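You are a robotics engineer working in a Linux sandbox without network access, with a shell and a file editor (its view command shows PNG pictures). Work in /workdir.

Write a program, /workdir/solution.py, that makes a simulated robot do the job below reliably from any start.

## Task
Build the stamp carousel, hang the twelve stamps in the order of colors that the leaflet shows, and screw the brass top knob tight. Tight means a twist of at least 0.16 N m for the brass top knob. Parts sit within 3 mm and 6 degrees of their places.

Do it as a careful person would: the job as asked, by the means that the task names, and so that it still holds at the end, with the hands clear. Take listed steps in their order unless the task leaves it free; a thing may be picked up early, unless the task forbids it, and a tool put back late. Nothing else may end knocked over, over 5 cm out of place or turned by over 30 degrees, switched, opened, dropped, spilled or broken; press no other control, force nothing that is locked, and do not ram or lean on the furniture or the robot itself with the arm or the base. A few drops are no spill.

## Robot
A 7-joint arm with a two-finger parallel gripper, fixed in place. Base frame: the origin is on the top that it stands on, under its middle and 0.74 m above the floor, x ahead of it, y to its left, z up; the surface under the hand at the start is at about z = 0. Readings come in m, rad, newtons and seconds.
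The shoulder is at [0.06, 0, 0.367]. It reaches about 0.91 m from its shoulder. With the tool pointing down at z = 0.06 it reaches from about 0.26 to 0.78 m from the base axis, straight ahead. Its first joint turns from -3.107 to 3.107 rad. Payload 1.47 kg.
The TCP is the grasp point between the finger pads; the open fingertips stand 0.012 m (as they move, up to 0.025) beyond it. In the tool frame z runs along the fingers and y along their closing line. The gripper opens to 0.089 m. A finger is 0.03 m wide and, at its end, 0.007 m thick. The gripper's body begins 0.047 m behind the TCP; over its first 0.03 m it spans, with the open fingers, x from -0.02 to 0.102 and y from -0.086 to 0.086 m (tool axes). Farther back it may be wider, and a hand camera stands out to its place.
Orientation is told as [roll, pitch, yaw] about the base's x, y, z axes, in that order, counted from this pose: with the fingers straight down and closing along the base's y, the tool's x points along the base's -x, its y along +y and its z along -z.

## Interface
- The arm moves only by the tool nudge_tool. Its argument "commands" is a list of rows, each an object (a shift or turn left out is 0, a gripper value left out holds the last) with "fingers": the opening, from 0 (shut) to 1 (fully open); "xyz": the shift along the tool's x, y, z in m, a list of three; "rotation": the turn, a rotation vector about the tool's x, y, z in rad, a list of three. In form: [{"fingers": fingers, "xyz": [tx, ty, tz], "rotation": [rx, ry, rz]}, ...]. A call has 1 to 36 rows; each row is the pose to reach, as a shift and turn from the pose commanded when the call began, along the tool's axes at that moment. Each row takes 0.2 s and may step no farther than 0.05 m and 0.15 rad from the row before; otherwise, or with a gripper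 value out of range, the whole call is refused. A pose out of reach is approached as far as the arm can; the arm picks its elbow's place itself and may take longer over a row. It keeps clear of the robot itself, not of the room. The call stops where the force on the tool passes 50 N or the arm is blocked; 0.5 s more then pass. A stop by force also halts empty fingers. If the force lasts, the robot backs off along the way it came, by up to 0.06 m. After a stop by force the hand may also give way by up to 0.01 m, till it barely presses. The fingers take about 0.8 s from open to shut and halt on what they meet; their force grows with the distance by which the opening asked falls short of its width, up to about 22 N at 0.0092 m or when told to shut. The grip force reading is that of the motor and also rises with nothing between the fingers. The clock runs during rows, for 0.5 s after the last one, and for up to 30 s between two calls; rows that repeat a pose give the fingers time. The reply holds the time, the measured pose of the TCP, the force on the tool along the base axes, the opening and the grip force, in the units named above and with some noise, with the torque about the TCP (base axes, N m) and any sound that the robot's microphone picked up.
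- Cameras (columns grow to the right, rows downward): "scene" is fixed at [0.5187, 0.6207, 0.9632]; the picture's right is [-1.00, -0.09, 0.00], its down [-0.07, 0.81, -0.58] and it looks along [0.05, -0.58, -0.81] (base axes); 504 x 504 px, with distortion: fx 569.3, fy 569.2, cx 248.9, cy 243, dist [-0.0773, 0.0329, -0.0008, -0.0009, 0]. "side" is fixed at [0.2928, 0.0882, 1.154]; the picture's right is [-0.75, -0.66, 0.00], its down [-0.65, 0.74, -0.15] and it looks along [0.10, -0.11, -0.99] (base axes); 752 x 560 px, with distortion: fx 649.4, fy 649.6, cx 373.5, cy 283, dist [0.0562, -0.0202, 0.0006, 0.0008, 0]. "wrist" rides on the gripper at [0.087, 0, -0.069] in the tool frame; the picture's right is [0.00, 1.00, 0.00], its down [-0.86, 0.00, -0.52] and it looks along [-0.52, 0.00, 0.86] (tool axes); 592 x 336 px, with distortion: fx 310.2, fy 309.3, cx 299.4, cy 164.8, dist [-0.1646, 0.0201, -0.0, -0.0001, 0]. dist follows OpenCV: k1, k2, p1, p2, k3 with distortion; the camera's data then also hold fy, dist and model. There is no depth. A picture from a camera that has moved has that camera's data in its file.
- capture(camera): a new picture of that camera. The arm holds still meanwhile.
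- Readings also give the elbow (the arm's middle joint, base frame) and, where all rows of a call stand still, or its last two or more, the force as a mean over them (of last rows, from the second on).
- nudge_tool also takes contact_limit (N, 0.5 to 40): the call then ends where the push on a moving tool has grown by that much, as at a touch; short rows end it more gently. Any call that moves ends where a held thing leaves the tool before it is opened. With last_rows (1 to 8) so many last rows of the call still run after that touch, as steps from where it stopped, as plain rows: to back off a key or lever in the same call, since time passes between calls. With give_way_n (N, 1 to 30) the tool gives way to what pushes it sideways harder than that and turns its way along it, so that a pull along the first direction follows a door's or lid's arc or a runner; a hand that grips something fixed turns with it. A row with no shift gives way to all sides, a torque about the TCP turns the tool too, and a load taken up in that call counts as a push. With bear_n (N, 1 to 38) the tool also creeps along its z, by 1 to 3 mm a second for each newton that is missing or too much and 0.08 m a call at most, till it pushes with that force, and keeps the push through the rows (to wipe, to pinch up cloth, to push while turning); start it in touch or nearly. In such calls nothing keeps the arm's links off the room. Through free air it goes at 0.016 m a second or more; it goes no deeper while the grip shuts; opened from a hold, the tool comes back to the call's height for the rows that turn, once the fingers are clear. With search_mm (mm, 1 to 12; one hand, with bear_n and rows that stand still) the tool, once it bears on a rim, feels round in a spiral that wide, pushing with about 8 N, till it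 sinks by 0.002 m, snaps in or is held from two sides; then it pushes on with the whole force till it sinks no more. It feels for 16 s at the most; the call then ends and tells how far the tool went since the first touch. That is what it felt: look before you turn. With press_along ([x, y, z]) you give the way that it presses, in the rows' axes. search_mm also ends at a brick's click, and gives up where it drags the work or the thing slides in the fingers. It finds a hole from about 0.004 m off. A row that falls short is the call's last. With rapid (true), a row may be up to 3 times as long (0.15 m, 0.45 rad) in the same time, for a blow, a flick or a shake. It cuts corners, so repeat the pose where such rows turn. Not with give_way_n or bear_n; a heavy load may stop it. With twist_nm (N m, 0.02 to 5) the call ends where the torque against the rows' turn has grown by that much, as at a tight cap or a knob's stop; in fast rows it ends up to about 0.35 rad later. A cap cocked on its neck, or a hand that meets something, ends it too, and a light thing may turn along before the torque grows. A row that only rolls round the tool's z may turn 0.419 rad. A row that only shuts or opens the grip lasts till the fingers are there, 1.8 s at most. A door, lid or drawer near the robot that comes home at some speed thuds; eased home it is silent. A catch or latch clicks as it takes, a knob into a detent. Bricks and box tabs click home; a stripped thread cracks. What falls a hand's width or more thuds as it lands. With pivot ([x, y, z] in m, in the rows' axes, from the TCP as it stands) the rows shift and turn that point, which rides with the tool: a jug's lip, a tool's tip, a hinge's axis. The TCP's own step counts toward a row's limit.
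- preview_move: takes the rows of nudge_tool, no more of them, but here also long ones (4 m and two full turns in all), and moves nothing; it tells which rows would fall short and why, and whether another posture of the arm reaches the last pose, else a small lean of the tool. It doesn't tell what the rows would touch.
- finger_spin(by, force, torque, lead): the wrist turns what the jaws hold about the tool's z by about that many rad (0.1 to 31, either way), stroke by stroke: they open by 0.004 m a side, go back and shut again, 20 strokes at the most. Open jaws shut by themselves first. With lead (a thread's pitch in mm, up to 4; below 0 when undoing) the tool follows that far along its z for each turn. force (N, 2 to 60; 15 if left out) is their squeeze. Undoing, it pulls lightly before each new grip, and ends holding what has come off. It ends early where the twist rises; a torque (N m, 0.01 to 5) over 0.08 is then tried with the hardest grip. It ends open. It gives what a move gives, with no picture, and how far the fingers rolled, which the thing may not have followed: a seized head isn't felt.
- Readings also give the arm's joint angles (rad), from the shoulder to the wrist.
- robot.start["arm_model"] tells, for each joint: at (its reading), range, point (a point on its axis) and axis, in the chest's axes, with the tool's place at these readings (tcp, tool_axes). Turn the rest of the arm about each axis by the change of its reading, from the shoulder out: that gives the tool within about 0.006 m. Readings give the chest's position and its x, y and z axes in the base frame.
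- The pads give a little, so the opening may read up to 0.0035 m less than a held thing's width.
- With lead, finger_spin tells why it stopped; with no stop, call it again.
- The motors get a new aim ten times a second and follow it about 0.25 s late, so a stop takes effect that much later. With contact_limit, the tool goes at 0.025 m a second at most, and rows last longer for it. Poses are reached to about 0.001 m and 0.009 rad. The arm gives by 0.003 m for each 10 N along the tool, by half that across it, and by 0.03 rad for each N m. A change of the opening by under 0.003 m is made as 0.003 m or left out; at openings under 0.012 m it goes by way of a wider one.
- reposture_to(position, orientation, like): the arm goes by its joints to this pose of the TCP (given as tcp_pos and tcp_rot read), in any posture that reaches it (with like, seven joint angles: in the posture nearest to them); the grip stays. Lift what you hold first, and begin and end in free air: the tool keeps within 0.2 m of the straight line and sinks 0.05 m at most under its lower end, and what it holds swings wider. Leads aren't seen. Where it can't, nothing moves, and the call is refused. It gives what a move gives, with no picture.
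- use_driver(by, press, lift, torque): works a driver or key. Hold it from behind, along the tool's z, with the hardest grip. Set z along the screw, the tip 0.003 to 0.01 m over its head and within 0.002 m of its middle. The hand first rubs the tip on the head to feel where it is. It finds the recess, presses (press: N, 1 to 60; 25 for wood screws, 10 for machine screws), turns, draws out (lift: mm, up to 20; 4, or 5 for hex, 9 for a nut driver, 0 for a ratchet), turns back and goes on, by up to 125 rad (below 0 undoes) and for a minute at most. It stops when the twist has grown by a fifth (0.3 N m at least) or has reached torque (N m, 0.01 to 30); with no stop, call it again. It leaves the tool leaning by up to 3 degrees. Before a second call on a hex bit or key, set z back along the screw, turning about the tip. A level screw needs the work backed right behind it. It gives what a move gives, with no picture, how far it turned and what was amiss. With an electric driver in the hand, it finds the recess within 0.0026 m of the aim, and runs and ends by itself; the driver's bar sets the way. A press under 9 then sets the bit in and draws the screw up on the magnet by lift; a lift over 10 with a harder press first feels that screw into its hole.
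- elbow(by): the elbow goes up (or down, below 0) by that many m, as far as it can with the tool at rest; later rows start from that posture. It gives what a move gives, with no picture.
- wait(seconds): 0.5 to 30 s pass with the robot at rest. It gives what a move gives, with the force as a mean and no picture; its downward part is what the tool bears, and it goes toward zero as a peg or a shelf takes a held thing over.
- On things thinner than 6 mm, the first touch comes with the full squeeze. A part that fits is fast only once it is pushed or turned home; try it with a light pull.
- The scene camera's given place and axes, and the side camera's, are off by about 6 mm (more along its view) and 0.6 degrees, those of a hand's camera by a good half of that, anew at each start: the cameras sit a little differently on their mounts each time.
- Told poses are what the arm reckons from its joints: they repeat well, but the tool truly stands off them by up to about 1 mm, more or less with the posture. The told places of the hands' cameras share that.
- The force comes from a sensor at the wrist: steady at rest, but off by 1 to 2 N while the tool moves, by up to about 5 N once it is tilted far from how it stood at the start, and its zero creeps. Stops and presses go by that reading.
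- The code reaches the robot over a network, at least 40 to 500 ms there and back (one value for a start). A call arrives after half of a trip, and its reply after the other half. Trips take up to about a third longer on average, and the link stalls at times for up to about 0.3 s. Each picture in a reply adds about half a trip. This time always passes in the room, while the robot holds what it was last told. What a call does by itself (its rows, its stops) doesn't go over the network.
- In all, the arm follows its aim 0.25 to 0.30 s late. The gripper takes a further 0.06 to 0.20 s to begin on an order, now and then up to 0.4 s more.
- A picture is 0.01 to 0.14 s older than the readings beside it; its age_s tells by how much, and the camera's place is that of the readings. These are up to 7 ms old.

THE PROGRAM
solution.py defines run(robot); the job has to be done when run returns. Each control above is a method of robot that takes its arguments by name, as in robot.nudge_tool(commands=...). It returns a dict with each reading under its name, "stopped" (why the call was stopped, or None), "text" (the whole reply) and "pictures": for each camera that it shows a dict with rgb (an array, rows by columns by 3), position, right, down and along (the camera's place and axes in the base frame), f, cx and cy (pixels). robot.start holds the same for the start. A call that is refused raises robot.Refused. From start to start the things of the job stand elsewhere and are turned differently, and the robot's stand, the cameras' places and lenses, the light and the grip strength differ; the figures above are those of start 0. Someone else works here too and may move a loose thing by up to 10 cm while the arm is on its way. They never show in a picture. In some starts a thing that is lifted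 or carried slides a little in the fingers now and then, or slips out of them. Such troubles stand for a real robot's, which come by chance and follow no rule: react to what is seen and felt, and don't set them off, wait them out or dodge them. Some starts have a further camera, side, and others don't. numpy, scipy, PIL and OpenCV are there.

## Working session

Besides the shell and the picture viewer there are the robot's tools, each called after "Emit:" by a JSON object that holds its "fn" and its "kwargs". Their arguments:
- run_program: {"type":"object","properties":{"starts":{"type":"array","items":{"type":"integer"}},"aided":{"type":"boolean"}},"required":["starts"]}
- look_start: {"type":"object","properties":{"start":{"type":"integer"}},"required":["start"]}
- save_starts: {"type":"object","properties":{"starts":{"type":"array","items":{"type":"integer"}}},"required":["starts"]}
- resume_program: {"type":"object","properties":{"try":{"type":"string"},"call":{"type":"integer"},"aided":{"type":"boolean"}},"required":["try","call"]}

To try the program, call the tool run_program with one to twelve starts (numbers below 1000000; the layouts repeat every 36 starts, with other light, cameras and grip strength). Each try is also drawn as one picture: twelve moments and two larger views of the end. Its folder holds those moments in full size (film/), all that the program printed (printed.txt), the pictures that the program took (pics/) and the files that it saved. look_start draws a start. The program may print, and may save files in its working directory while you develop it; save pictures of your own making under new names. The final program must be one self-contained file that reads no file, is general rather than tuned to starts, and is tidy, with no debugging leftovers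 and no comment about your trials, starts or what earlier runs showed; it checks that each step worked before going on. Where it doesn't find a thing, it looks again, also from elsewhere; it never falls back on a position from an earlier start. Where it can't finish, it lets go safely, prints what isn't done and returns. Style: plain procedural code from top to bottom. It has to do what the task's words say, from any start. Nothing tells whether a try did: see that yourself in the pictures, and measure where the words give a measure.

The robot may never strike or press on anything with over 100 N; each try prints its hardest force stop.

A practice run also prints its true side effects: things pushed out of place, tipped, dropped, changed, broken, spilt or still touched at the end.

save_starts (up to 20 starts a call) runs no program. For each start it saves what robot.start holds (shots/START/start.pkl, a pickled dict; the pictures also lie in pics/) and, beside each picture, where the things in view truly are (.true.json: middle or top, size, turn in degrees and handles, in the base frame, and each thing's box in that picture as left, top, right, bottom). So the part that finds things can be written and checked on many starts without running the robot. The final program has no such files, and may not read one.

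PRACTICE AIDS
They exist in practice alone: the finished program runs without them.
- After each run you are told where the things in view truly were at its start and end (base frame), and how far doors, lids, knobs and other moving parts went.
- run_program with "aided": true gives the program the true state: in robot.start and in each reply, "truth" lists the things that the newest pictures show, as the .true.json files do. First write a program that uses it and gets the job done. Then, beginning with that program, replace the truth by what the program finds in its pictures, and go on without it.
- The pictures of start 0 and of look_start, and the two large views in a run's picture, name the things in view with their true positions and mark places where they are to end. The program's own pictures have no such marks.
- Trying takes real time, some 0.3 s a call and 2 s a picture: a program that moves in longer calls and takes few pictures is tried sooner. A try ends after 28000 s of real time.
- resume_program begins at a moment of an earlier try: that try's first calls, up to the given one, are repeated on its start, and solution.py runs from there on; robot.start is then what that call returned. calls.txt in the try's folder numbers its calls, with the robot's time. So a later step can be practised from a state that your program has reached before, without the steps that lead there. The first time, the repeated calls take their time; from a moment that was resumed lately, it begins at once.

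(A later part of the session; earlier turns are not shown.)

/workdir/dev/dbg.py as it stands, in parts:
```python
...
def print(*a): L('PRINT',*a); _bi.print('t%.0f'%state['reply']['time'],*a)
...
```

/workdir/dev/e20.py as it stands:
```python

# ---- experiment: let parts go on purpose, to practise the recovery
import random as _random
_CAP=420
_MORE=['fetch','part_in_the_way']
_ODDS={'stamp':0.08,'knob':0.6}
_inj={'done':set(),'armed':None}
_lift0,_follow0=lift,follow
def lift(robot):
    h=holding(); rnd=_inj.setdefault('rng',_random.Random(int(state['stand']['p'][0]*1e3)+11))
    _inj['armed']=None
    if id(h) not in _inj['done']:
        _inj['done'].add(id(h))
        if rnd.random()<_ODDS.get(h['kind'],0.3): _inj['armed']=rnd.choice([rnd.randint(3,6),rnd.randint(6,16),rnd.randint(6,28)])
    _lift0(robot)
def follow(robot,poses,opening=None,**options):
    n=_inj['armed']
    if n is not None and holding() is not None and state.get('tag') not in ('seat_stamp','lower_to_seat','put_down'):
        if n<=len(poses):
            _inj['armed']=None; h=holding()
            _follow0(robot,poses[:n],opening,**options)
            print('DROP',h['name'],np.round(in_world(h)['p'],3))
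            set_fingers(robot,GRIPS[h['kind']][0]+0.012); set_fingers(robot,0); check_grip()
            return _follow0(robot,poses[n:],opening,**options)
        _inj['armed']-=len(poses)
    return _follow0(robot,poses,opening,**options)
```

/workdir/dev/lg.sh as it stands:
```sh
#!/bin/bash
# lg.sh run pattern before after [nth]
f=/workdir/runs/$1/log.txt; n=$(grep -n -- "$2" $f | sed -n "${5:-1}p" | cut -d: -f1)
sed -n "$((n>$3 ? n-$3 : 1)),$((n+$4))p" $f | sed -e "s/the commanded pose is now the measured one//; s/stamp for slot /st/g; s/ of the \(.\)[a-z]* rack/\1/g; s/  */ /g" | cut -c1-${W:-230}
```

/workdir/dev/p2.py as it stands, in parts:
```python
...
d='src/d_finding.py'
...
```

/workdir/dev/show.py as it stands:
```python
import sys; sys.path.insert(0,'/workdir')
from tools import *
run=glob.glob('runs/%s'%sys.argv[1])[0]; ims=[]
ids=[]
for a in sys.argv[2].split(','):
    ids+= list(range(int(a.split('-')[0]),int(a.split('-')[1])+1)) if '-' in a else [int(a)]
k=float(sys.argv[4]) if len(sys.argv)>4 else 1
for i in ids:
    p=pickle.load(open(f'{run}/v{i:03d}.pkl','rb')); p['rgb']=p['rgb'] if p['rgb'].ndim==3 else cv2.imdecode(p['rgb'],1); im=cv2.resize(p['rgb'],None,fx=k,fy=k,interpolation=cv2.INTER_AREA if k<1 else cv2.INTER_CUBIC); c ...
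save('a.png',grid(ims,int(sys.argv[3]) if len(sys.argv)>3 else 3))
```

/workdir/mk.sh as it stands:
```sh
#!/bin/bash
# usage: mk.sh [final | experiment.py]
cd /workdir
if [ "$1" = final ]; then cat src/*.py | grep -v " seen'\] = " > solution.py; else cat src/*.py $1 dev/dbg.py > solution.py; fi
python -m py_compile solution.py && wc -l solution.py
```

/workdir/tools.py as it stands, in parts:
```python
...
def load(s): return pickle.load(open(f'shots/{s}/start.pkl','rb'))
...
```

```bash
cd /workdir && cp -r src dev/src_021 && sed -e "s/_ODDS={'stamp':0.08,'knob':0.6}/_ODDS={'stamp':0.05,'knob':0.3,'large rack':0.7,'small rack':0.8,'dish':0.8}/; s/\*1e3)+11/*1e3)+23/; s/rnd.choice(\[rnd.randint(3,6),rnd.randint(6,16),rnd.randint(6,28)\])/rnd.choice([rnd.randint(6,12),rnd.randint(6,16),rnd.randint(6,24)])/; s/_ODDS.get(h\['kind'\],0.3)/_ODDS.get(h['kind'],0.15)/" dev/e20.py > dev/e22.py && diff dev/e20.py dev/e22.py | grep '^>' ; ./mk.sh dev/e22.py
```

```text
> _ODDS={'stamp':0.05,'knob':0.3,'large rack':0.7,'small rack':0.8,'dish':0.8}
>     h=holding(); rnd=_inj.setdefault('rng',_random.Random(int(state['stand']['p'][0]*1e3)+23))
>         if rnd.random()<_ODDS.get(h['kind'],0.15): _inj['armed']=rnd.choice([rnd.randint(6,12),rnd.randint(6,16),rnd.randint(6,24)])
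1967 solution.py
```

Emit:
{"fn": "run_program", "kwargs": {"starts": [3,5,7,9,13,15,17,21,23,26], "aided": true}}

```text
start 3: the program ran to its end; ended at 2097 s after 1004 calls; force stops 0; side effects: sc sleeve on the floor; picture: runs/021_start3/film.png
truly, at the start (base frame, m): carousel stand middle [0.503, 0.027, 0.115], turned -139.0 degrees; long sleeve middle [0.274, -0.062, 0.029], turned -135.0 degrees; large stamp rack middle [0.762, 0.262, 0.014], turned -130.0 degrees; red stamp middle [0.267, -0.243, 0.032], turned -135.0 degrees; orange stamp middle [0.355, -0.243, 0.032], turned -135.0 degrees; yellow stamp middle [0.311, -0.112, 0.032], turned -135.0 degrees; green stamp middle [0.399, -0.112, 0.032], turned -135.0 degrees; teal stamp middle [0.223, -0.199, 0.032], turned -135.0 degrees; blue stamp middle [0.443, -0.156, 0.032], turned -135.0 degrees; purple stamp middle [0.311, -0.199, 0.032], turned -135.0 degrees; pink stamp middle [0.311, -0.287, 0.032], turned -135.0 degrees; long sleeve middle [0.217, -0.118, 0.029], turned -135.0 degrees; small stamp rack middle [0.577, 0.231, 0.014], turned -130.0 degrees; black stamp middle [0.399, -0.199, 0.032], turned -135.0 degrees; white stamp middle [0.267, -0.156, 0.032], turned -135.0 degrees; brown stamp middle [0.355, -0.156, 0.032], turned -135.0 degrees
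truly, at the end (base frame, m): carousel stand middle [0.503, 0.027, 0.115], turned -139.0 degrees; long sleeve middle [0.503, 0.027, 0.047], turned -170.0 degrees; large stamp rack middle [0.504, 0.027, 0.082], turned 177.0 degrees; red stamp middle [0.549, 0.069, 0.067], turned -130.0 degrees; orange stamp middle [0.506, 0.088, 0.066], turned -95.0 degrees; yellow stamp middle [0.461, 0.072, 0.066], turned -90.0 degrees; green stamp middle [0.442, 0.028, 0.068], turned -49.0 degrees; teal stamp middle [0.459, -0.016, 0.069], turned 87.0 degrees; blue stamp middle [0.502, -0.036, 0.07], turned 69.0 degrees; purple stamp middle [0.545, -0.019, 0.069], turned 87.0 degrees; pink stamp middle [0.566, 0.024, 0.068], turned 176.0 degrees; long sleeve middle [0.381, 1.038, -0.73], turned 62.0 degrees; small stamp rack middle [0.577, 0.231, 0.014], turned -130.0 degrees; black stamp middle [0.306, 0.119, 0.028], turned -153.0 degrees; white stamp middle [0.267, -0.156, 0.032], turned -135.0 degrees; brown stamp middle [0.355, -0.156, 0.032], turned -135.0 degrees
t150 DROP large rack [0.746 0.245 0.116]
t153 Trying again: the large rack slipped out of the fingers.
t466 DROP long sleeve [0.421 0.002 0.181]
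t467 ['heard: thud']
t468 ['heard: thud']
t468 Trying again: the long sleeve slipped out of the fingers.
t913 Trying again: the long sleeve can't be found.
t1357 Trying again: the long sleeve can't be found.
t1845 Trying again: the long sleeve can't be found.
t2088 Not done: picture cap. The knob isn't tight; not in place: dish, knob, long sleeve, short sleeve, small rack, stamp.

start 5: the program ran to its end; ended at 1284 s after 519 calls; force stops 0; side effects: none; picture: runs/021_start5/film.png
truly, at the start (base frame, m): carousel stand middle [0.414, 0.022, 0.115], turned -159.0 degrees; long sleeve middle [0.203, -0.062, 0.029], turned -135.0 degrees; large stamp rack middle [0.676, 0.253, 0.014], turned -131.0 degrees; red stamp middle [0.197, -0.243, 0.032], turned -135.0 degrees; orange stamp middle [0.284, -0.243, 0.032], turned -135.0 degrees; yellow stamp middle [0.24, -0.112, 0.032], turned -135.0 degrees; green stamp middle [0.328, -0.112, 0.032], turned -135.0 degrees; teal stamp middle [0.153, -0.199, 0.032], turned -135.0 degrees; blue stamp middle [0.372, -0.156, 0.032], turned -135.0 degrees; purple stamp middle [0.24, -0.199, 0.032], turned -135.0 degrees; pink stamp middle [0.24, -0.287, 0.032], turned -135.0 degrees; long sleeve middle [0.146, -0.118, 0.029], turned -135.0 degrees; small stamp rack middle [0.49, 0.225, 0.014], turned -131.0 degrees; black stamp middle [0.328, -0.199, 0.032], turned -135.0 degrees; white stamp middle [0.197, -0.156, 0.032], turned -135.0 degrees; brown stamp middle [0.284, -0.156, 0.032], turned -135.0 degrees
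truly, at the end (base frame, m): carousel stand middle [0.414, 0.021, 0.115], turned -159.0 degrees; long sleeve middle [0.414, 0.021, 0.047], turned -137.0 degrees; large stamp rack middle [0.415, 0.021, 0.082], turned -131.0 degrees; red stamp middle [0.456, 0.066, 0.066], turned -114.0 degrees; orange stamp middle [0.412, 0.082, 0.067], turned -78.0 degrees; yellow stamp middle [0.367, 0.063, 0.068], turned -3.0 degrees; green stamp middle [0.353, 0.017, 0.069], turned -38.0 degrees; teal stamp middle [0.374, -0.025, 0.069], turned -147.0 degrees; purple stamp middle [0.461, -0.019, 0.068], turned 137.0 degrees; pink stamp middle [0.476, 0.025, 0.067], turned -131.0 degrees; long sleeve middle [0.414, 0.021, 0.117], turned -3.0 degrees; small stamp rack middle [0.414, 0.021, 0.152], turned -130.0 degrees; black stamp middle [0.441, 0.051, 0.137], turned -135.0 degrees; white stamp middle [0.383, 0.048, 0.138], turned -158.0 degrees; brown stamp middle [0.389, -0.009, 0.139], turned 120.0 degrees; grey stamp middle [0.444, -0.005, 0.138], turned -159.0 degrees
t152 DROP large rack [0.629 0.198 0.185]
t153 ['heard: thud']
t154 Trying again: the large rack slipped out of the fingers.
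t255 DROP stamp for slot 5 of the large rack [ 0.161 -0.199  0.082]
t258 Trying again: the stamp for slot 5 of the large rack slipped out of the fingers.
t580 DROP small rack [0.49  0.223 0.07 ]
t584 Trying again: the small rack slipped out of the fingers.
t918 DROP dish [0.394 0.118 0.212]
t920 Trying again: the dish slipped out of the fingers.
t1044 Trying again: the dish didn't go down to its seat.
t1284 Done.

start 7: the program ran to its end; ended at 1302 s after 510 calls; force stops 0; side effects: none; picture: runs/021_start7/film.png
truly, at the start (base frame, m): carousel stand middle [0.477, -0.04, 0.115], turned -160.0 degrees; long sleeve middle [0.238, -0.097, 0.029], turned -135.0 degrees; large stamp rack middle [0.712, 0.194, 0.014], turned -142.0 degrees; red stamp middle [0.232, -0.279, 0.032], turned -135.0 degrees; orange stamp middle [0.32, -0.279, 0.032], turned -135.0 degrees; yellow stamp middle [0.276, -0.147, 0.032], turned -135.0 degrees; green stamp middle [0.363, -0.147, 0.032], turned -135.0 degrees; teal stamp middle [0.188, -0.235, 0.032], turned -135.0 degrees; blue stamp middle [0.407, -0.191, 0.032], turned -135.0 degrees; purple stamp middle [0.276, -0.235, 0.032], turned -135.0 degrees; pink stamp middle [0.276, -0.322, 0.032], turned -135.0 degrees; long sleeve middle [0.182, -0.153, 0.029], turned -135.0 degrees; small stamp rack middle [0.525, 0.201, 0.014], turned -142.0 degrees; black stamp middle [0.363, -0.235, 0.032], turned -135.0 degrees; white stamp middle [0.232, -0.191, 0.032], turned -135.0 degrees; brown stamp middle [0.32, -0.191, 0.032], turned -135.0 degrees
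truly, at the end (base frame, m): carousel stand middle [0.477, -0.04, 0.115], turned -160.0 degrees; long sleeve middle [0.477, -0.04, 0.047], turned 177.0 degrees; large stamp rack middle [0.477, -0.04, 0.082], turned 158.0 degrees; red stamp middle [0.534, -0.014, 0.066], turned -140.0 degrees; orange stamp middle [0.465, 0.413, 0.014], turned 170.0 degrees; yellow stamp middle [0.452, 0.017, 0.067], turned -73.0 degrees; green stamp middle [0.42, -0.017, 0.068], turned 86.0 degrees; teal stamp middle [0.42, -0.065, 0.069], turned 70.0 degrees; blue stamp middle [0.454, -0.098, 0.069], turned 72.0 degrees; purple stamp middle [0.502, -0.096, 0.068], turned 68.0 degrees; pink stamp middle [0.535, -0.063, 0.067], turned -160.0 degrees; long sleeve middle [0.477, -0.039, 0.117], turned -33.0 degrees; small stamp rack middle [0.477, -0.039, 0.152], turned -158.0 degrees; black stamp middle [0.514, -0.023, 0.137], turned -162.0 degrees; white stamp middle [0.462, -0.003, 0.137], turned -55.0 degrees; brown stamp middle [0.441, -0.055, 0.139], turned -52.0 degrees
t162 DROP large rack [0.711 0.176 0.103]
t165 Trying again: the large rack slipped out of the fingers.
t242 Trying again: the stand can't be found.
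t288 Trying again: the stand can't be found.
t359 DROP stamp for slot 4 of the large rack [ 0.408 -0.005  0.167]
t360 ['heard: thud']
t362 Trying again: the stamp for slot 4 of the large rack slipped out of the fingers.
t1011 DROP dish [0.519 0.064 0.17 ]
t1012 ['heard: thud']
t1014 Trying again: the dish slipped out of the fingers.
t1302 Done.

start 9: the program ran to its end; ended at 1188 s after 463 calls; force stops 0; side effects: none; picture: runs/021_start9/film.png
truly, at the start (base frame, m): carousel stand middle [0.445, 0.028, 0.115], turned -144.0 degrees; long sleeve middle [0.203, -0.062, 0.029], turned -135.0 degrees; large stamp rack middle [0.694, 0.269, 0.014], turned -126.0 degrees; red stamp middle [0.197, -0.243, 0.032], turned -135.0 degrees; orange stamp middle [0.284, -0.243, 0.032], turned -135.0 degrees; yellow stamp middle [0.24, -0.112, 0.032], turned -135.0 degrees; green stamp middle [0.328, -0.112, 0.032], turned -135.0 degrees; teal stamp middle [0.153, -0.199, 0.032], turned -135.0 degrees; blue stamp middle [0.372, -0.156, 0.032], turned -135.0 degrees; purple stamp middle [0.24, -0.199, 0.032], turned -135.0 degrees; pink stamp middle [0.24, -0.287, 0.032], turned -135.0 degrees; long sleeve middle [0.146, -0.118, 0.029], turned -135.0 degrees; small stamp rack middle [0.512, 0.224, 0.014], turned -126.0 degrees; black stamp middle [0.328, -0.199, 0.032], turned -135.0 degrees; white stamp middle [0.197, -0.156, 0.032], turned -135.0 degrees; brown stamp middle [0.284, -0.156, 0.032], turned -135.0 degrees
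truly, at the end (base frame, m): carousel stand middle [0.445, 0.028, 0.115], turned -144.0 degrees; long sleeve middle [0.445, 0.028, 0.047], turned -107.0 degrees; large stamp rack middle [0.446, 0.028, 0.082], turned -146.0 degrees; red stamp middle [0.496, 0.062, 0.066], turned -126.0 degrees; orange stamp middle [0.458, 0.088, 0.066], turned -92.0 degrees; yellow stamp middle [0.412, 0.079, 0.067], turned -10.0 degrees; green stamp middle [0.385, 0.039, 0.068], turned -52.0 degrees; teal stamp middle [0.395, -0.007, 0.069], turned 130.0 degrees; blue stamp middle [0.435, -0.033, 0.069], turned 68.0 degrees; purple stamp middle [0.48, -0.022, 0.069], turned 124.0 degrees; pink stamp middle [0.505, 0.017, 0.067], turned -147.0 degrees; long sleeve middle [0.445, 0.028, 0.117], turned -15.0 degrees; small stamp rack middle [0.446, 0.028, 0.152], turned -146.0 degrees; black stamp middle [0.479, 0.051, 0.137], turned -118.0 degrees; white stamp middle [0.424, 0.061, 0.137], turned -12.0 degrees; brown stamp middle [0.413, 0.005, 0.138], turned 102.0 degrees
t174 DROP large rack [0.676 0.241 0.129]
t175 ['heard: thud']
t177 Trying again: the large rack slipped out of the fingers.
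t590 DROP small rack [0.629 0.197 0.206]
t591 ['heard: thud']
t593 Trying again: the small rack slipped out of the fingers.
t896 DROP dish [0.566 0.126 0.124]
t897 ['heard: thud']
t899 Trying again: the dish slipped out of the fingers.
t988 DROP knob [0.575 0.325 0.113]
t990 Trying again: the knob slipped out of the fingers.
t1187 Done.

start 13: the program ran to its end; ended at 1000 s after 381 calls; force stops 0; side effects: none; picture: runs/021_start13/film.png
truly, at the start (base frame, m): carousel stand middle [0.544, 0.06, 0.115], turned -141.0 degrees; long sleeve middle [0.309, -0.026, 0.029], turned -135.0 degrees; large stamp rack middle [0.825, 0.262, 0.014], turned -133.0 degrees; red stamp middle [0.303, -0.208, 0.032], turned -135.0 degrees; orange stamp middle [0.39, -0.208, 0.032], turned -135.0 degrees; yellow stamp middle [0.346, -0.076, 0.032], turned -135.0 degrees; green stamp middle [0.434, -0.076, 0.032], turned -135.0 degrees; teal stamp middle [0.259, -0.164, 0.032], turned -135.0 degrees; blue stamp middle [0.478, -0.12, 0.032], turned -135.0 degrees; purple stamp middle [0.346, -0.164, 0.032], turned -135.0 degrees; pink stamp middle [0.346, -0.252, 0.032], turned -135.0 degrees; long sleeve middle [0.252, -0.083, 0.029], turned -135.0 degrees; small stamp rack middle [0.638, 0.24, 0.014], turned -133.0 degrees; black stamp middle [0.434, -0.164, 0.032], turned -135.0 degrees; white stamp middle [0.303, -0.12, 0.032], turned -135.0 degrees; brown stamp middle [0.39, -0.12, 0.032], turned -135.0 degrees
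truly, at the end (base frame, m): carousel stand middle [0.544, 0.06, 0.115], turned -141.0 degrees; long sleeve middle [0.544, 0.06, 0.047], turned -165.0 degrees; large stamp rack middle [0.544, 0.06, 0.082], turned -134.0 degrees; red stamp middle [0.606, 0.061, 0.068], turned 180.0 degrees; orange stamp middle [0.587, 0.105, 0.066], turned -143.0 degrees; yellow stamp middle [0.543, 0.122, 0.066], turned -133.0 degrees; green stamp middle [0.499, 0.104, 0.067], turned -90.0 degrees; teal stamp middle [0.482, 0.058, 0.068], turned 15.0 degrees; blue stamp middle [0.501, 0.014, 0.069], turned 3.0 degrees; purple stamp middle [0.546, -0.003, 0.069], turned 45.0 degrees; pink stamp middle [0.589, 0.016, 0.069], turned 135.0 degrees; long sleeve middle [0.544, 0.06, 0.117], turned -137.0 degrees; small stamp rack middle [0.544, 0.06, 0.152], turned -87.0 degrees; black stamp middle [0.585, 0.061, 0.138], turned 167.0 degrees; white stamp middle [0.542, 0.099, 0.137], turned -103.0 degrees; brown stamp middle [0.505, 0.056, 0.138], turned -70.0 degrees
t876 DROP dish [0.654 0.142 0.135]
t877 ['heard: thud']
t879 Trying again: the dish slipped out of the fingers.
t968 DROP knob [0.742 0.384 0.086]
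t972 Trying again: the knob slipped out of the fingers.
t992 Trying again: there is no room to take the knob.
t992 Trying again: there is no room to take the knob.
t992 Trying again: there is no room to take the knob.
t992 Trying again: there is no room to take the knob.
t992 Not done: there is no room to take the knob. The knob isn't tight; not in place: knob.

start 15: the program ran to its end; ended at 968 s after 386 calls; force stops 0; side effects: none; picture: runs/021_start15/film.png
truly, at the start (base frame, m): carousel stand middle [0.502, 0.034, 0.115], turned -133.0 degrees; long sleeve middle [0.274, -0.062, 0.029], turned -135.0 degrees; large stamp rack middle [0.754, 0.219, 0.014], turned -138.0 degrees; red stamp middle [0.267, -0.243, 0.032], turned -135.0 degrees; orange stamp middle [0.355, -0.243, 0.032], turned -135.0 degrees; yellow stamp middle [0.311, -0.112, 0.032], turned -135.0 degrees; green stamp middle [0.399, -0.112, 0.032], turned -135.0 degrees; teal stamp middle [0.223, -0.199, 0.032], turned -135.0 degrees; blue stamp middle [0.443, -0.156, 0.032], turned -135.0 degrees; purple stamp middle [0.311, -0.199, 0.032], turned -135.0 degrees; pink stamp middle [0.311, -0.287, 0.032], turned -135.0 degrees; long sleeve middle [0.217, -0.118, 0.029], turned -135.0 degrees; small stamp rack middle [0.566, 0.214, 0.014], turned -138.0 degrees; black stamp middle [0.399, -0.199, 0.032], turned -135.0 degrees; white stamp middle [0.267, -0.156, 0.032], turned -135.0 degrees; brown stamp middle [0.355, -0.156, 0.032], turned -135.0 degrees
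truly, at the end (base frame, m): carousel stand middle [0.502, 0.034, 0.115], turned -134.0 degrees; long sleeve middle [0.502, 0.034, 0.047], turned -168.0 degrees; large stamp rack middle [0.503, 0.034, 0.082], turned 174.0 degrees; red stamp middle [0.55, 0.074, 0.067], turned -131.0 degrees; orange stamp middle [0.509, 0.095, 0.066], turned -96.0 degrees; yellow stamp middle [0.464, 0.082, 0.066], turned -93.0 degrees; green stamp middle [0.441, 0.04, 0.068], turned -51.0 degrees; teal stamp middle [0.455, -0.006, 0.069], turned 85.0 degrees; blue stamp middle [0.497, -0.028, 0.069], turned 67.0 degrees; purple stamp middle [0.542, -0.015, 0.069], turned 84.0 degrees; pink stamp middle [0.565, 0.028, 0.068], turned 174.0 degrees; long sleeve middle [0.502, 0.034, 0.117], turned -118.0 degrees; small stamp rack middle [0.502, 0.034, 0.152], turned -139.0 degrees; black stamp middle [0.533, 0.061, 0.137], turned -151.0 degrees; white stamp middle [0.476, 0.064, 0.137], turned -50.0 degrees; brown stamp middle [0.473, 0.007, 0.138], turned -33.0 degrees
t445 DROP long sleeve [ 0.217 -0.116  0.08 ]
t448 Trying again: the long sleeve slipped out of the fingers.
t716 DROP dish [0.627 0.099 0.105]
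t718 Trying again: the dish slipped out of the fingers.
t968 Done.

start 17: the program ran to its end; ended at 134 s after 44 calls; force stops 0; side effects: none; picture: runs/021_start17/film.png
truly, at the start (base frame, m): carousel stand middle [0.545, 0.067, 0.115], turned -139.0 degrees; long sleeve middle [0.309, -0.026, 0.029], turned -135.0 degrees; large stamp rack middle [0.83, 0.28, 0.014], turned -124.0 degrees; red stamp middle [0.303, -0.208, 0.032], turned -135.0 degrees; orange stamp middle [0.39, -0.208, 0.032], turned -135.0 degrees; yellow stamp middle [0.346, -0.076, 0.032], turned -135.0 degrees; green stamp middle [0.434, -0.076, 0.032], turned -135.0 degrees; teal stamp middle [0.259, -0.164, 0.032], turned -135.0 degrees; blue stamp middle [0.478, -0.12, 0.032], turned -135.0 degrees; purple stamp middle [0.346, -0.164, 0.032], turned -135.0 degrees; pink stamp middle [0.346, -0.252, 0.032], turned -135.0 degrees; long sleeve middle [0.252, -0.083, 0.029], turned -135.0 degrees; small stamp rack middle [0.648, 0.231, 0.014], turned -124.0 degrees; black stamp middle [0.434, -0.164, 0.032], turned -135.0 degrees; white stamp middle [0.303, -0.12, 0.032], turned -135.0 degrees; brown stamp middle [0.39, -0.12, 0.032], turned -135.0 degrees
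truly, at the end (base frame, m): carousel stand middle [0.545, 0.067, 0.115], turned -139.0 degrees; long sleeve middle [0.466, 0.093, 0.01], turned -40.0 degrees; large stamp rack middle [0.83, 0.28, 0.014], turned -124.0 degrees; red stamp middle [0.303, -0.208, 0.032], turned -135.0 degrees; orange stamp middle [0.391, -0.208, 0.032], turned -135.0 degrees; yellow stamp middle [0.347, -0.076, 0.032], turned -135.0 degrees; green stamp middle [0.435, -0.077, 0.032], turned -135.0 degrees; teal stamp middle [0.259, -0.164, 0.032], turned -135.0 degrees; blue stamp middle [0.479, -0.12, 0.032], turned -135.0 degrees; purple stamp middle [0.347, -0.164, 0.032], turned -135.0 degrees; pink stamp middle [0.347, -0.252, 0.032], turned -135.0 degrees; long sleeve middle [0.253, -0.082, 0.029], turned -135.0 degrees; small stamp rack middle [0.648, 0.231, 0.014], turned -124.0 degrees; black stamp middle [0.435, -0.164, 0.032], turned -135.0 degrees; white stamp middle [0.303, -0.12, 0.032], turned -135.0 degrees; brown stamp middle [0.391, -0.12, 0.032], turned -135.0 degrees
t103 DROP long sleeve [0.437 0.062 0.15 ]
t104 ['heard: thud']
t106 Trying again: the long sleeve slipped out of the fingers.
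t121 Trying again: there is no room to take the long sleeve.
t121 Trying again: there is no room to take the long sleeve.
t121 Trying again: there is no room to take the long sleeve.
t121 Trying again: there is no room to take the long sleeve.
t121 Not done: there is no room to take the long sleeve. The knob isn't tight; not in place: dish, knob, large rack, long sleeve, short sleeve, small rack, stamp.

start 21: the program ran to its end; ended at 1364 s after 527 calls; force stops 0; side effects: none; picture: runs/021_start21/film.png
truly, at the start (base frame, m): carousel stand middle [0.48, 0.017, 0.115], turned -156.0 degrees; long sleeve middle [0.274, -0.062, 0.029], turned -135.0 degrees; large stamp rack middle [0.762, 0.283, 0.014], turned -112.0 degrees; red stamp middle [0.267, -0.243, 0.032], turned -135.0 degrees; orange stamp middle [0.355, -0.243, 0.032], turned -135.0 degrees; yellow stamp middle [0.311, -0.112, 0.032], turned -135.0 degrees; green stamp middle [0.399, -0.112, 0.032], turned -135.0 degrees; teal stamp middle [0.223, -0.199, 0.032], turned -135.0 degrees; blue stamp middle [0.443, -0.156, 0.032], turned -135.0 degrees; purple stamp middle [0.311, -0.199, 0.032], turned -135.0 degrees; pink stamp middle [0.311, -0.287, 0.032], turned -135.0 degrees; long sleeve middle [0.217, -0.118, 0.029], turned -135.0 degrees; small stamp rack middle [0.595, 0.196, 0.014], turned -112.0 degrees; black stamp middle [0.399, -0.199, 0.032], turned -135.0 degrees; white stamp middle [0.267, -0.156, 0.032], turned -135.0 degrees; brown stamp middle [0.355, -0.156, 0.032], turned -135.0 degrees
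truly, at the end (base frame, m): carousel stand middle [0.48, 0.017, 0.115], turned -156.0 degrees; long sleeve middle [0.48, 0.017, 0.047], turned -170.0 degrees; large stamp rack middle [0.48, 0.017, 0.082], turned 128.0 degrees; red stamp middle [0.53, 0.056, 0.066], turned -133.0 degrees; orange stamp middle [0.488, 0.08, 0.066], turned -100.0 degrees; yellow stamp middle [0.442, 0.067, 0.067], turned -7.0 degrees; green stamp middle [0.42, 0.025, 0.068], turned -52.0 degrees; teal stamp middle [0.432, -0.02, 0.069], turned 118.0 degrees; blue stamp middle [0.474, -0.043, 0.069], turned 70.0 degrees; purple stamp middle [0.519, -0.031, 0.068], turned 83.0 degrees; pink stamp middle [0.543, 0.01, 0.067], turned 173.0 degrees; long sleeve middle [0.48, 0.017, 0.117], turned -120.0 degrees; small stamp rack middle [0.48, 0.017, 0.152], turned -144.0 degrees; black stamp middle [0.514, 0.041, 0.137], turned -156.0 degrees; white stamp middle [0.458, 0.05, 0.137], turned -54.0 degrees; brown stamp middle [0.449, -0.007, 0.139], turned -36.0 degrees
t168 DROP large rack [0.763 0.281 0.08 ]
t171 Trying again: the large rack slipped out of the fingers.
t302 DROP stamp for slot 5 of the large rack [ 0.268 -0.178  0.122]
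t305 Trying again: the stamp for slot 5 of the large rack slipped out of the fingers.
t664 DROP stamp for slot 3 of the large rack [0.392 0.032 0.161]
t666 Trying again: the stamp for slot 3 of the large rack slipped out of the fingers.
t826 DROP small rack [0.68  0.175 0.207]
t827 ['heard: thud']
t828 Trying again: the small rack slipped out of the fingers.
t1364 Done.

start 23: the program ran to its end; ended at 3439 s after 1089 calls; force stops 0; side effects: none; picture: runs/021_start23/film.png
truly, at the start (base frame, m): carousel stand middle [0.503, 0.117, 0.115], turned -138.0 degrees; long sleeve middle [0.274, 0.009, 0.029], turned -135.0 degrees; large stamp rack middle [0.78, 0.312, 0.014], turned -139.0 degrees; red stamp middle [0.267, -0.173, 0.032], turned -135.0 degrees; orange stamp middle [0.355, -0.173, 0.032], turned -135.0 degrees; yellow stamp middle [0.311, -0.041, 0.032], turned -135.0 degrees; green stamp middle [0.399, -0.041, 0.032], turned -135.0 degrees; teal stamp middle [0.223, -0.129, 0.032], turned -135.0 degrees; blue stamp middle [0.443, -0.085, 0.032], turned -135.0 degrees; purple stamp middle [0.311, -0.129, 0.032], turned -135.0 degrees; pink stamp middle [0.311, -0.216, 0.032], turned -135.0 degrees; long sleeve middle [0.217, -0.047, 0.029], turned -135.0 degrees; small stamp rack middle [0.592, 0.311, 0.014], turned -139.0 degrees; black stamp middle [0.399, -0.129, 0.032], turned -135.0 degrees; white stamp middle [0.267, -0.085, 0.032], turned -135.0 degrees; brown stamp middle [0.355, -0.085, 0.032], turned -135.0 degrees
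truly, at the end (base frame, m): carousel stand middle [0.503, 0.117, 0.115], turned -138.0 degrees; long sleeve middle [0.503, 0.117, 0.047], turned -158.0 degrees; large stamp rack middle [0.503, 0.117, 0.082], turned -176.0 degrees; red stamp middle [0.566, 0.122, 0.067], turned -179.0 degrees; orange stamp middle [0.544, 0.165, 0.066], turned -144.0 degrees; yellow stamp middle [0.498, 0.178, 0.066], turned -126.0 degrees; green stamp middle [0.455, 0.157, 0.067], turned -85.0 degrees; teal stamp middle [0.441, 0.111, 0.068], turned 44.0 degrees; blue stamp middle [0.463, 0.069, 0.069], turned 4.0 degrees; purple stamp middle [0.509, 0.055, 0.069], turned 46.0 degrees; pink stamp middle [0.552, 0.076, 0.069], turned 139.0 degrees; long sleeve middle [0.503, 0.117, 0.117], turned -108.0 degrees; small stamp rack middle [0.503, 0.117, 0.152], turned -84.0 degrees; black stamp middle [0.543, 0.121, 0.137], turned 165.0 degrees; white stamp middle [0.5, 0.157, 0.137], turned -85.0 degrees; brown stamp middle [0.464, 0.112, 0.138], turned -69.0 degrees
t180 DROP large rack [0.771 0.313 0.09 ]
t181 ['heard: thud']
t183 Trying again: the large rack slipped out of the fingers.
t594 DROP small rack [0.663 0.313 0.212]
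t595 ['heard: thud']
t596 Trying again: the small rack slipped out of the fingers.
t852 DROP dish [0.498 0.129 0.263]
t853 ['heard: thud']
t855 Trying again: the dish slipped out of the fingers.
t1414 Trying again: the dish can't be found.
t2015 Trying again: the dish can't be found.
t2911 Trying again: the dish can't be found.
t3242 Trying again: the dish can't be found.
t3431 Not done: picture cap. The knob isn't tight; not in place: dish, knob.

start 26: the program ran to its end; ended at 1066 s after 405 calls; force stops 0; side effects: none; picture: runs/021_start26/film.png
truly, at the start (base frame, m): carousel stand middle [0.44, 0.053, 0.115], turned -125.0 degrees; long sleeve middle [0.238, -0.026, 0.029], turned -135.0 degrees; large stamp rack middle [0.728, 0.309, 0.014], turned -118.0 degrees; red stamp middle [0.232, -0.208, 0.032], turned -135.0 degrees; orange stamp middle [0.32, -0.208, 0.032], turned -135.0 degrees; yellow stamp middle [0.276, -0.076, 0.032], turned -135.0 degrees; green stamp middle [0.363, -0.076, 0.032], turned -135.0 degrees; teal stamp middle [0.188, -0.164, 0.032], turned -135.0 degrees; blue stamp middle [0.407, -0.12, 0.032], turned -135.0 degrees; purple stamp middle [0.276, -0.164, 0.032], turned -135.0 degrees; pink stamp middle [0.276, -0.252, 0.032], turned -135.0 degrees; long sleeve middle [0.182, -0.083, 0.029], turned -135.0 degrees; small stamp rack middle [0.553, 0.239, 0.014], turned -118.0 degrees; black stamp middle [0.363, -0.164, 0.032], turned -135.0 degrees; white stamp middle [0.232, -0.12, 0.032], turned -135.0 degrees; brown stamp middle [0.32, -0.12, 0.032], turned -135.0 degrees
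truly, at the end (base frame, m): carousel stand middle [0.44, 0.053, 0.115], turned -125.0 degrees; long sleeve middle [0.44, 0.053, 0.047], turned -155.0 degrees; large stamp rack middle [0.44, 0.053, 0.082], turned -177.0 degrees; red stamp middle [0.481, 0.098, 0.067], turned -121.0 degrees; orange stamp middle [0.436, 0.115, 0.066], turned -89.0 degrees; yellow stamp middle [0.393, 0.094, 0.066], turned -56.0 degrees; green stamp middle [0.378, 0.048, 0.068], turned -42.0 degrees; teal stamp middle [0.399, 0.006, 0.069], turned 93.0 degrees; blue stamp middle [0.444, -0.01, 0.069], turned 81.0 degrees; purple stamp middle [0.486, 0.01, 0.069], turned 128.0 degrees; pink stamp middle [0.503, 0.056, 0.068], turned -165.0 degrees; long sleeve middle [0.44, 0.053, 0.117], turned -17.0 degrees; small stamp rack middle [0.44, 0.053, 0.152], turned -131.0 degrees; black stamp middle [0.466, 0.083, 0.137], turned -154.0 degrees; white stamp middle [0.409, 0.078, 0.137], turned -8.0 degrees; brown stamp middle [0.414, 0.022, 0.138], turned -16.0 degrees
t157 DROP large rack [0.684 0.275 0.137]
t158 ['heard: thud']
t159 Trying again: the large rack slipped out of the fingers.
t539 DROP small rack [0.559 0.238 0.094]
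t542 Trying again: the small rack slipped out of the fingers.
t816 DROP dish [0.588 0.161 0.129]
t818 ['heard: thud']
t819 Trying again: the dish slipped out of the fingers.
t1066 Done.
```

```bash
cd /workdir && python - <<'E'
import pickle,glob,numpy as np
last=None
for f in sorted(glob.glob('runs/021_start7/v*.pkl')):
    p=pickle.load(open(f,'rb'))
    o=[t for t in p['truth'] or [] if t['name']=='orange stamp']
    c=tuple(o[0]['centre']) if o else None
    if c is not None and (last is None or np.linalg.norm(np.array(c)-last)>0.02): print(f[-8:-4],p['tag'],c,o[0].get('tilt'))
    last=np.array(c) if c is not None else last
E
grep -n "DROP\|Trying" runs/021_start7/log.txt | cut -c1-150; W=210 bash dev/lg.sh 021_start7 "DROP large" 0 62 1 | grep -v nudge
```

```text
v001 look_round (0.32, -0.279, 0.032) 0
v079 see_rack (0.423, 0.051, 0.204) 4
v080 see_rack (0.492, 0.02, 0.066) 1
v114 hunt (0.465, 0.413, 0.014) 95
96:PRINT DROP large rack [0.711 0.176 0.103]
99:PRINT Trying again: the large rack slipped out of the fingers.
158:PRINT Trying again: the stand can't be found.
197:PRINT Trying again: the stand can't be found.
256:PRINT DROP stamp for slot 4 of the large rack [ 0.408 -0.005  0.167]
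259:PRINT Trying again: the stamp for slot 4 of the large rack slipped out of the fingers.
860:PRINT DROP dish [0.519 0.064 0.17 ]
863:PRINT Trying again: the dish slipped out of the fingers.
PRINT DROP large rack [0.711 0.176 0.103]
PRINT Trying again: the large rack slipped out of the fingers.
> is_on_its_seat large rack@[0.7114 0.1753 0.1034]
< is_on_its_seat False
> thread large rack@[0.7114 0.1753 0.1034]
>> fetch large rack@[0.7114 0.1753 0.1034]
>>> pick large rack@[0.7114 0.1753 0.1034]
>>>> hunt large rack@[0.7114 0.1753 0.1034]
 [59] picture v019 wrist 
 [61] picture v020 wrist 
 [63] picture v021 wrist 
 [65] picture v022 wrist 
<<<< hunt 1 stray seen: large rack@[0.7098 0.1773 0.0065] 0.9750 large rack@[0.71 0.1773 0.0069] 0.9572 [-0.0213 0.0356 0.9991]
>>>> plan_grasp large rack@[0.71 0.1773 0.0069]
<<<< plan_grasp {'cost': 0.595, 'yaw': -0.334, 'lean': 0.63, 'opening': 0.046, 'room': 0.027}
 [67] picture v023 wrist 
>>>> lift
<<<< lift part seen: 0.9094 [-0.0034 0.0001 0.0025]
<<< pick True
 [72] picture v024 wrist true-held large stamp rack world [0.001 0.0034 0.0012] tool [ 0.0021 0.0013 -0.0028] {'size': [0.159, 0.159, 0.02], 'yaw': 140.0, 'tilt': 1, 'foot_top_z': [0.206, 0.232]}
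>> has_stayed
<< has_stayed stand seen: 0.6718 [-0.0005 -0.0036 0. ]
>> measure_rod
 [74] picture v025 wrist true-held large stamp rack world [0.0001 0.0017 0.0018] tool [ 0.0015 0.0007 -0.0019] {'size': [0.159, 0.159, 0.02], 'yaw': 161.0, 'tilt': 30, 'foot_top_z': [0.221, 0.35]}
 [76] picture v026 wrist true-held large stamp rack world [0.0029 0.0007 0.0031] tool [ 0.0027 0.0009 -0.0033] {'size': [0.159, 0.159, 0.02], 'yaw': 82.0, 'tilt': 30, 'foot_top_z': [0.22, 0.35]}
>>> find_stand 1
 [78] picture v027 wrist true-held large stamp rack world [0.0022 0.0011 0.0027] tool [ 0.0023 0.0002 -0.0029] {'size': [0.159, 0.159, 0.02], 'yaw': 81.0, 'tilt': 30, 'foot_top_z': [0.218, 0.347]}
 [80] picture v028 wrist true-held large stamp rack world [0.0006 0.002 0.0018] tool [ 0.0016 0.0013 -0.0019] {'size': [0.159, 0.159, 0.02], 'yaw': 161.0, 'tilt': 30, 'foot_top_z': [0.218, 0.348]}
<<< find_stand False
>>> find_stand 2
 [82] picture v029 wrist true-held large stamp rack world [0.0015 0.0021 0.0023] tool [ 0.0024 -0.0001 -0.0024] {'size': [0.159, 0.159, 0.02], 'yaw': 104.0, 'tilt': 30, 'foot_top_z': [0.219, 0.349]}
 [84] picture v030 wrist true-held large stamp rack world [ 0.003 -0.0001 0.0019] tool [ 0.0026 -0.0012 -0.0021] {'size': [0.159, 0.159, 0.02], 'yaw': 24.0, 'tilt': 30, 'foot_top_z': [0.217, 0.347]}
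<<< find_stand False
>>> find_stand 3
 [86] picture v031 wrist true-held large stamp rack world [ 0.0009 -0.0035 0.0018] tool [ 0.0028 0.0005 -0.0027] {'size': [0.159, 0.159, 0.02], 'yaw': -22.0, 'tilt': 16, 'foot_top_z': [0.218, 0.299]}
 [88] picture v032 wrist true-held large stamp rack world [ 0.0027 -0.0004 0.0017] tool [ 0.0027 0.0002 -0.0018] {'size': [0.159, 0.159, 0.02], 'yaw': 47.0, 'tilt': 30, 'foot_top_z': [0.219, 0.35]}
<<< find_stand True
 [90] picture v033 wrist true-held large stamp rack world [0.0032 0.0005 0.002 ] tool [ 0.0026 0.0018 -0.0022] {'size': [0.159, 0.159, 0.02], 'yaw': 92.0, 'tilt': 30, 'foot_top_z': [0.218, 0.349]}
 [92] picture v034 wrist true-held large stamp rack world [0.0002 0.0009 0.0025] tool [ 0.0005 0.0007 -0.0025] {'size': [0.159, 0.159, 0.02], 'yaw': 172.0, 'tilt': 30, 'foot_top_z': [0.22, 0.35]}
PRINT Trying again: the stand can't be found.
```

```bash
cd /workdir && python dev/show.py 021_start7 24-28,33,34,113,114 3 0.9; W=170 bash dev/lg.sh 021_start7 "stand can't be found" 0 14 2 | grep -v nudge
```

```text
PRINT Trying again: the stand can't be found.
> is_on_its_seat large rack@[0.0137 0. 0.0328]
< is_on_its_seat False
> thread large rack@[0.0137 0. 0.0328]
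>> fetch large rack@[0.0137 0. 0.0328]
 [118] picture v046 wrist true-held large stamp rack world [-0.0001 0.0032 0.0001] tool [ 0.0027 0.0001 -0.0018] {'size': [0.159, 0.159, 0.02], 'yaw': 140.0, 'tilt': 1, '
>> has_stayed
<< has_stayed stand seen: 0.5913 [-0.0017 -0.0016 0. ]
>> lower_to_seat 0.0720
 [123] wait0 t309 [0.4751, -0.0351, 0.2316] [-0.01, -0.6, -1.5] F [0.3, -3.8, -1.1] w 0.0273 q [0.2, 0.0, -0.0, 2.4, -0.7, 1.0, -1.0]
```

View /workdir/view/a.png

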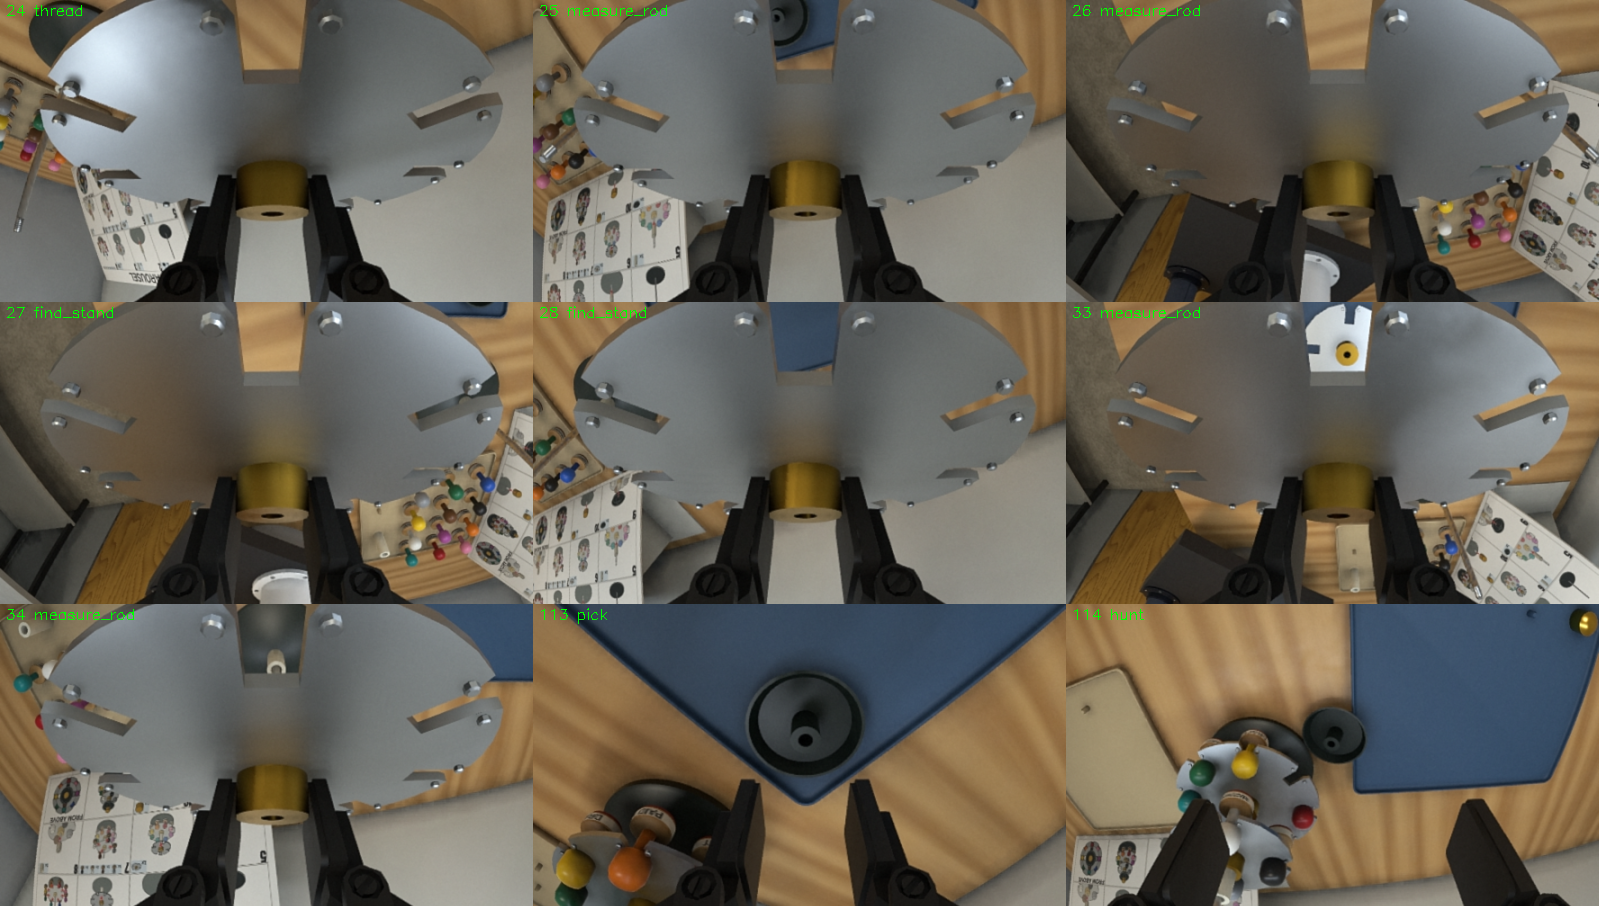

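```bash
cd /workdir && grep -c "> find_stand" runs/01[3-9]*/log.txt runs/021*/log.txt | grep -v ":0"; python - <<'E'
import glob,re,numpy as np,collections
by=collections.defaultdict(list)
for f in glob.glob('runs/01[6-9]*/log.txt')+glob.glob('runs/021*/log.txt'):
    kind=None
    for l in open(f):
        m=re.search(r'> thread ([a-z ]+)@',l)
        if m: kind=m.group(1)
        m=re.search(r'stand seen: ([\d.]+) \[([^\]]*)\]',l)
        if m: by[kind].append((round(np.linalg.norm(np.array(m.group(2).split(),float))*1000,1),float(m.group(1))))
for k,v in by.items(): print(k,len(v),'top offsets',sorted(v)[-6:],'low match',sorted(x[1] for x in v)[:3])
E
grep -n "DROP dish" -A12 runs/021_start23/log.txt | grep picture; python - <<'E'
import pickle,glob
for f in sorted(glob.glob('/workdir/runs/021_start23/v*.pkl'))[-330::40]:
    p=pickle.load(open(f,'rb')); print(f[-8:-4],p['tag'],[(t['centre'],t.get('tilt')) for t in p['truth'] or [] if 'dish' in t['name']])
E
```

```text
runs/014_start18/log.txt:1
runs/016_start55/log.txt:1
runs/016_start61/log.txt:1
runs/021_start5/log.txt:1
runs/021_start7/log.txt:7
long sleeve 108 top offsets [(np.float64(2.0), 0.8995), (np.float64(2.1), 0.6413), (np.float64(2.1), 0.6874), (np.float64(2.1), 0.7184), (np.float64(3.1), 0.7041), (np.float64(3.2), 0.925)] low match [0.5922, 0.6074, 0.63]
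large rack 57 top offsets [(np.float64(2.4), 0.7146), (np.float64(2.4), 0.7603), (np.float64(2.6), 0.864), (np.float64(2.7), 0.8765), (np.float64(3.6), 0.6718), (np.float64(4.2), 0.0483)] low match [0.0483, 0.5913, 0.6068]
small rack 51 top offsets [(np.float64(2.2), 0.6215), (np.float64(2.3), 0.5866), (np.float64(2.4), 0.5005), (np.float64(2.4), 0.5981), (np.float64(2.4), 0.7058), (np.float64(2.8), 0.5789)] low match [0.4564, 0.4678, 0.4738]
short sleeve 49 top offsets [(np.float64(1.5), 0.6005), (np.float64(1.5), 0.6428), (np.float64(1.5), 0.7072), (np.float64(1.7), 0.7008), (np.float64(1.7), 0.7047), (np.float64(2.0), 0.6906)] low match [0.5603, 0.5753, 0.5767]
dish 50 top offsets [(np.float64(1.3), 0.6974), (np.float64(1.5), 0.7152), (np.float64(1.9), 0.5953), (np.float64(2.1), 0.3019), (np.float64(2.4), 0.5648), (np.float64(2.5), 0.3461)] low match [0.3019, 0.3461, 0.5163]
knob 45 top offsets [(np.float64(1.2), 0.6341), (np.float64(1.3), 0.5627), (np.float64(1.3), 0.6505), (np.float64(1.4), 0.6713), (np.float64(1.7), 0.5237), (np.float64(1.9), 0.6532)] low match [0.4408, 0.4864, 0.5192]
718-   [364] picture v083 wrist 
720-   [366] picture v084 wrist 
722-   [368] picture v085 wrist 
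v092 hunt []
v132 hunt []
v172 hunt []
v212 hunt []
v252 hunt []
v292 hunt []
v332 hunt []
v372 hunt []
v412 hunt []
```

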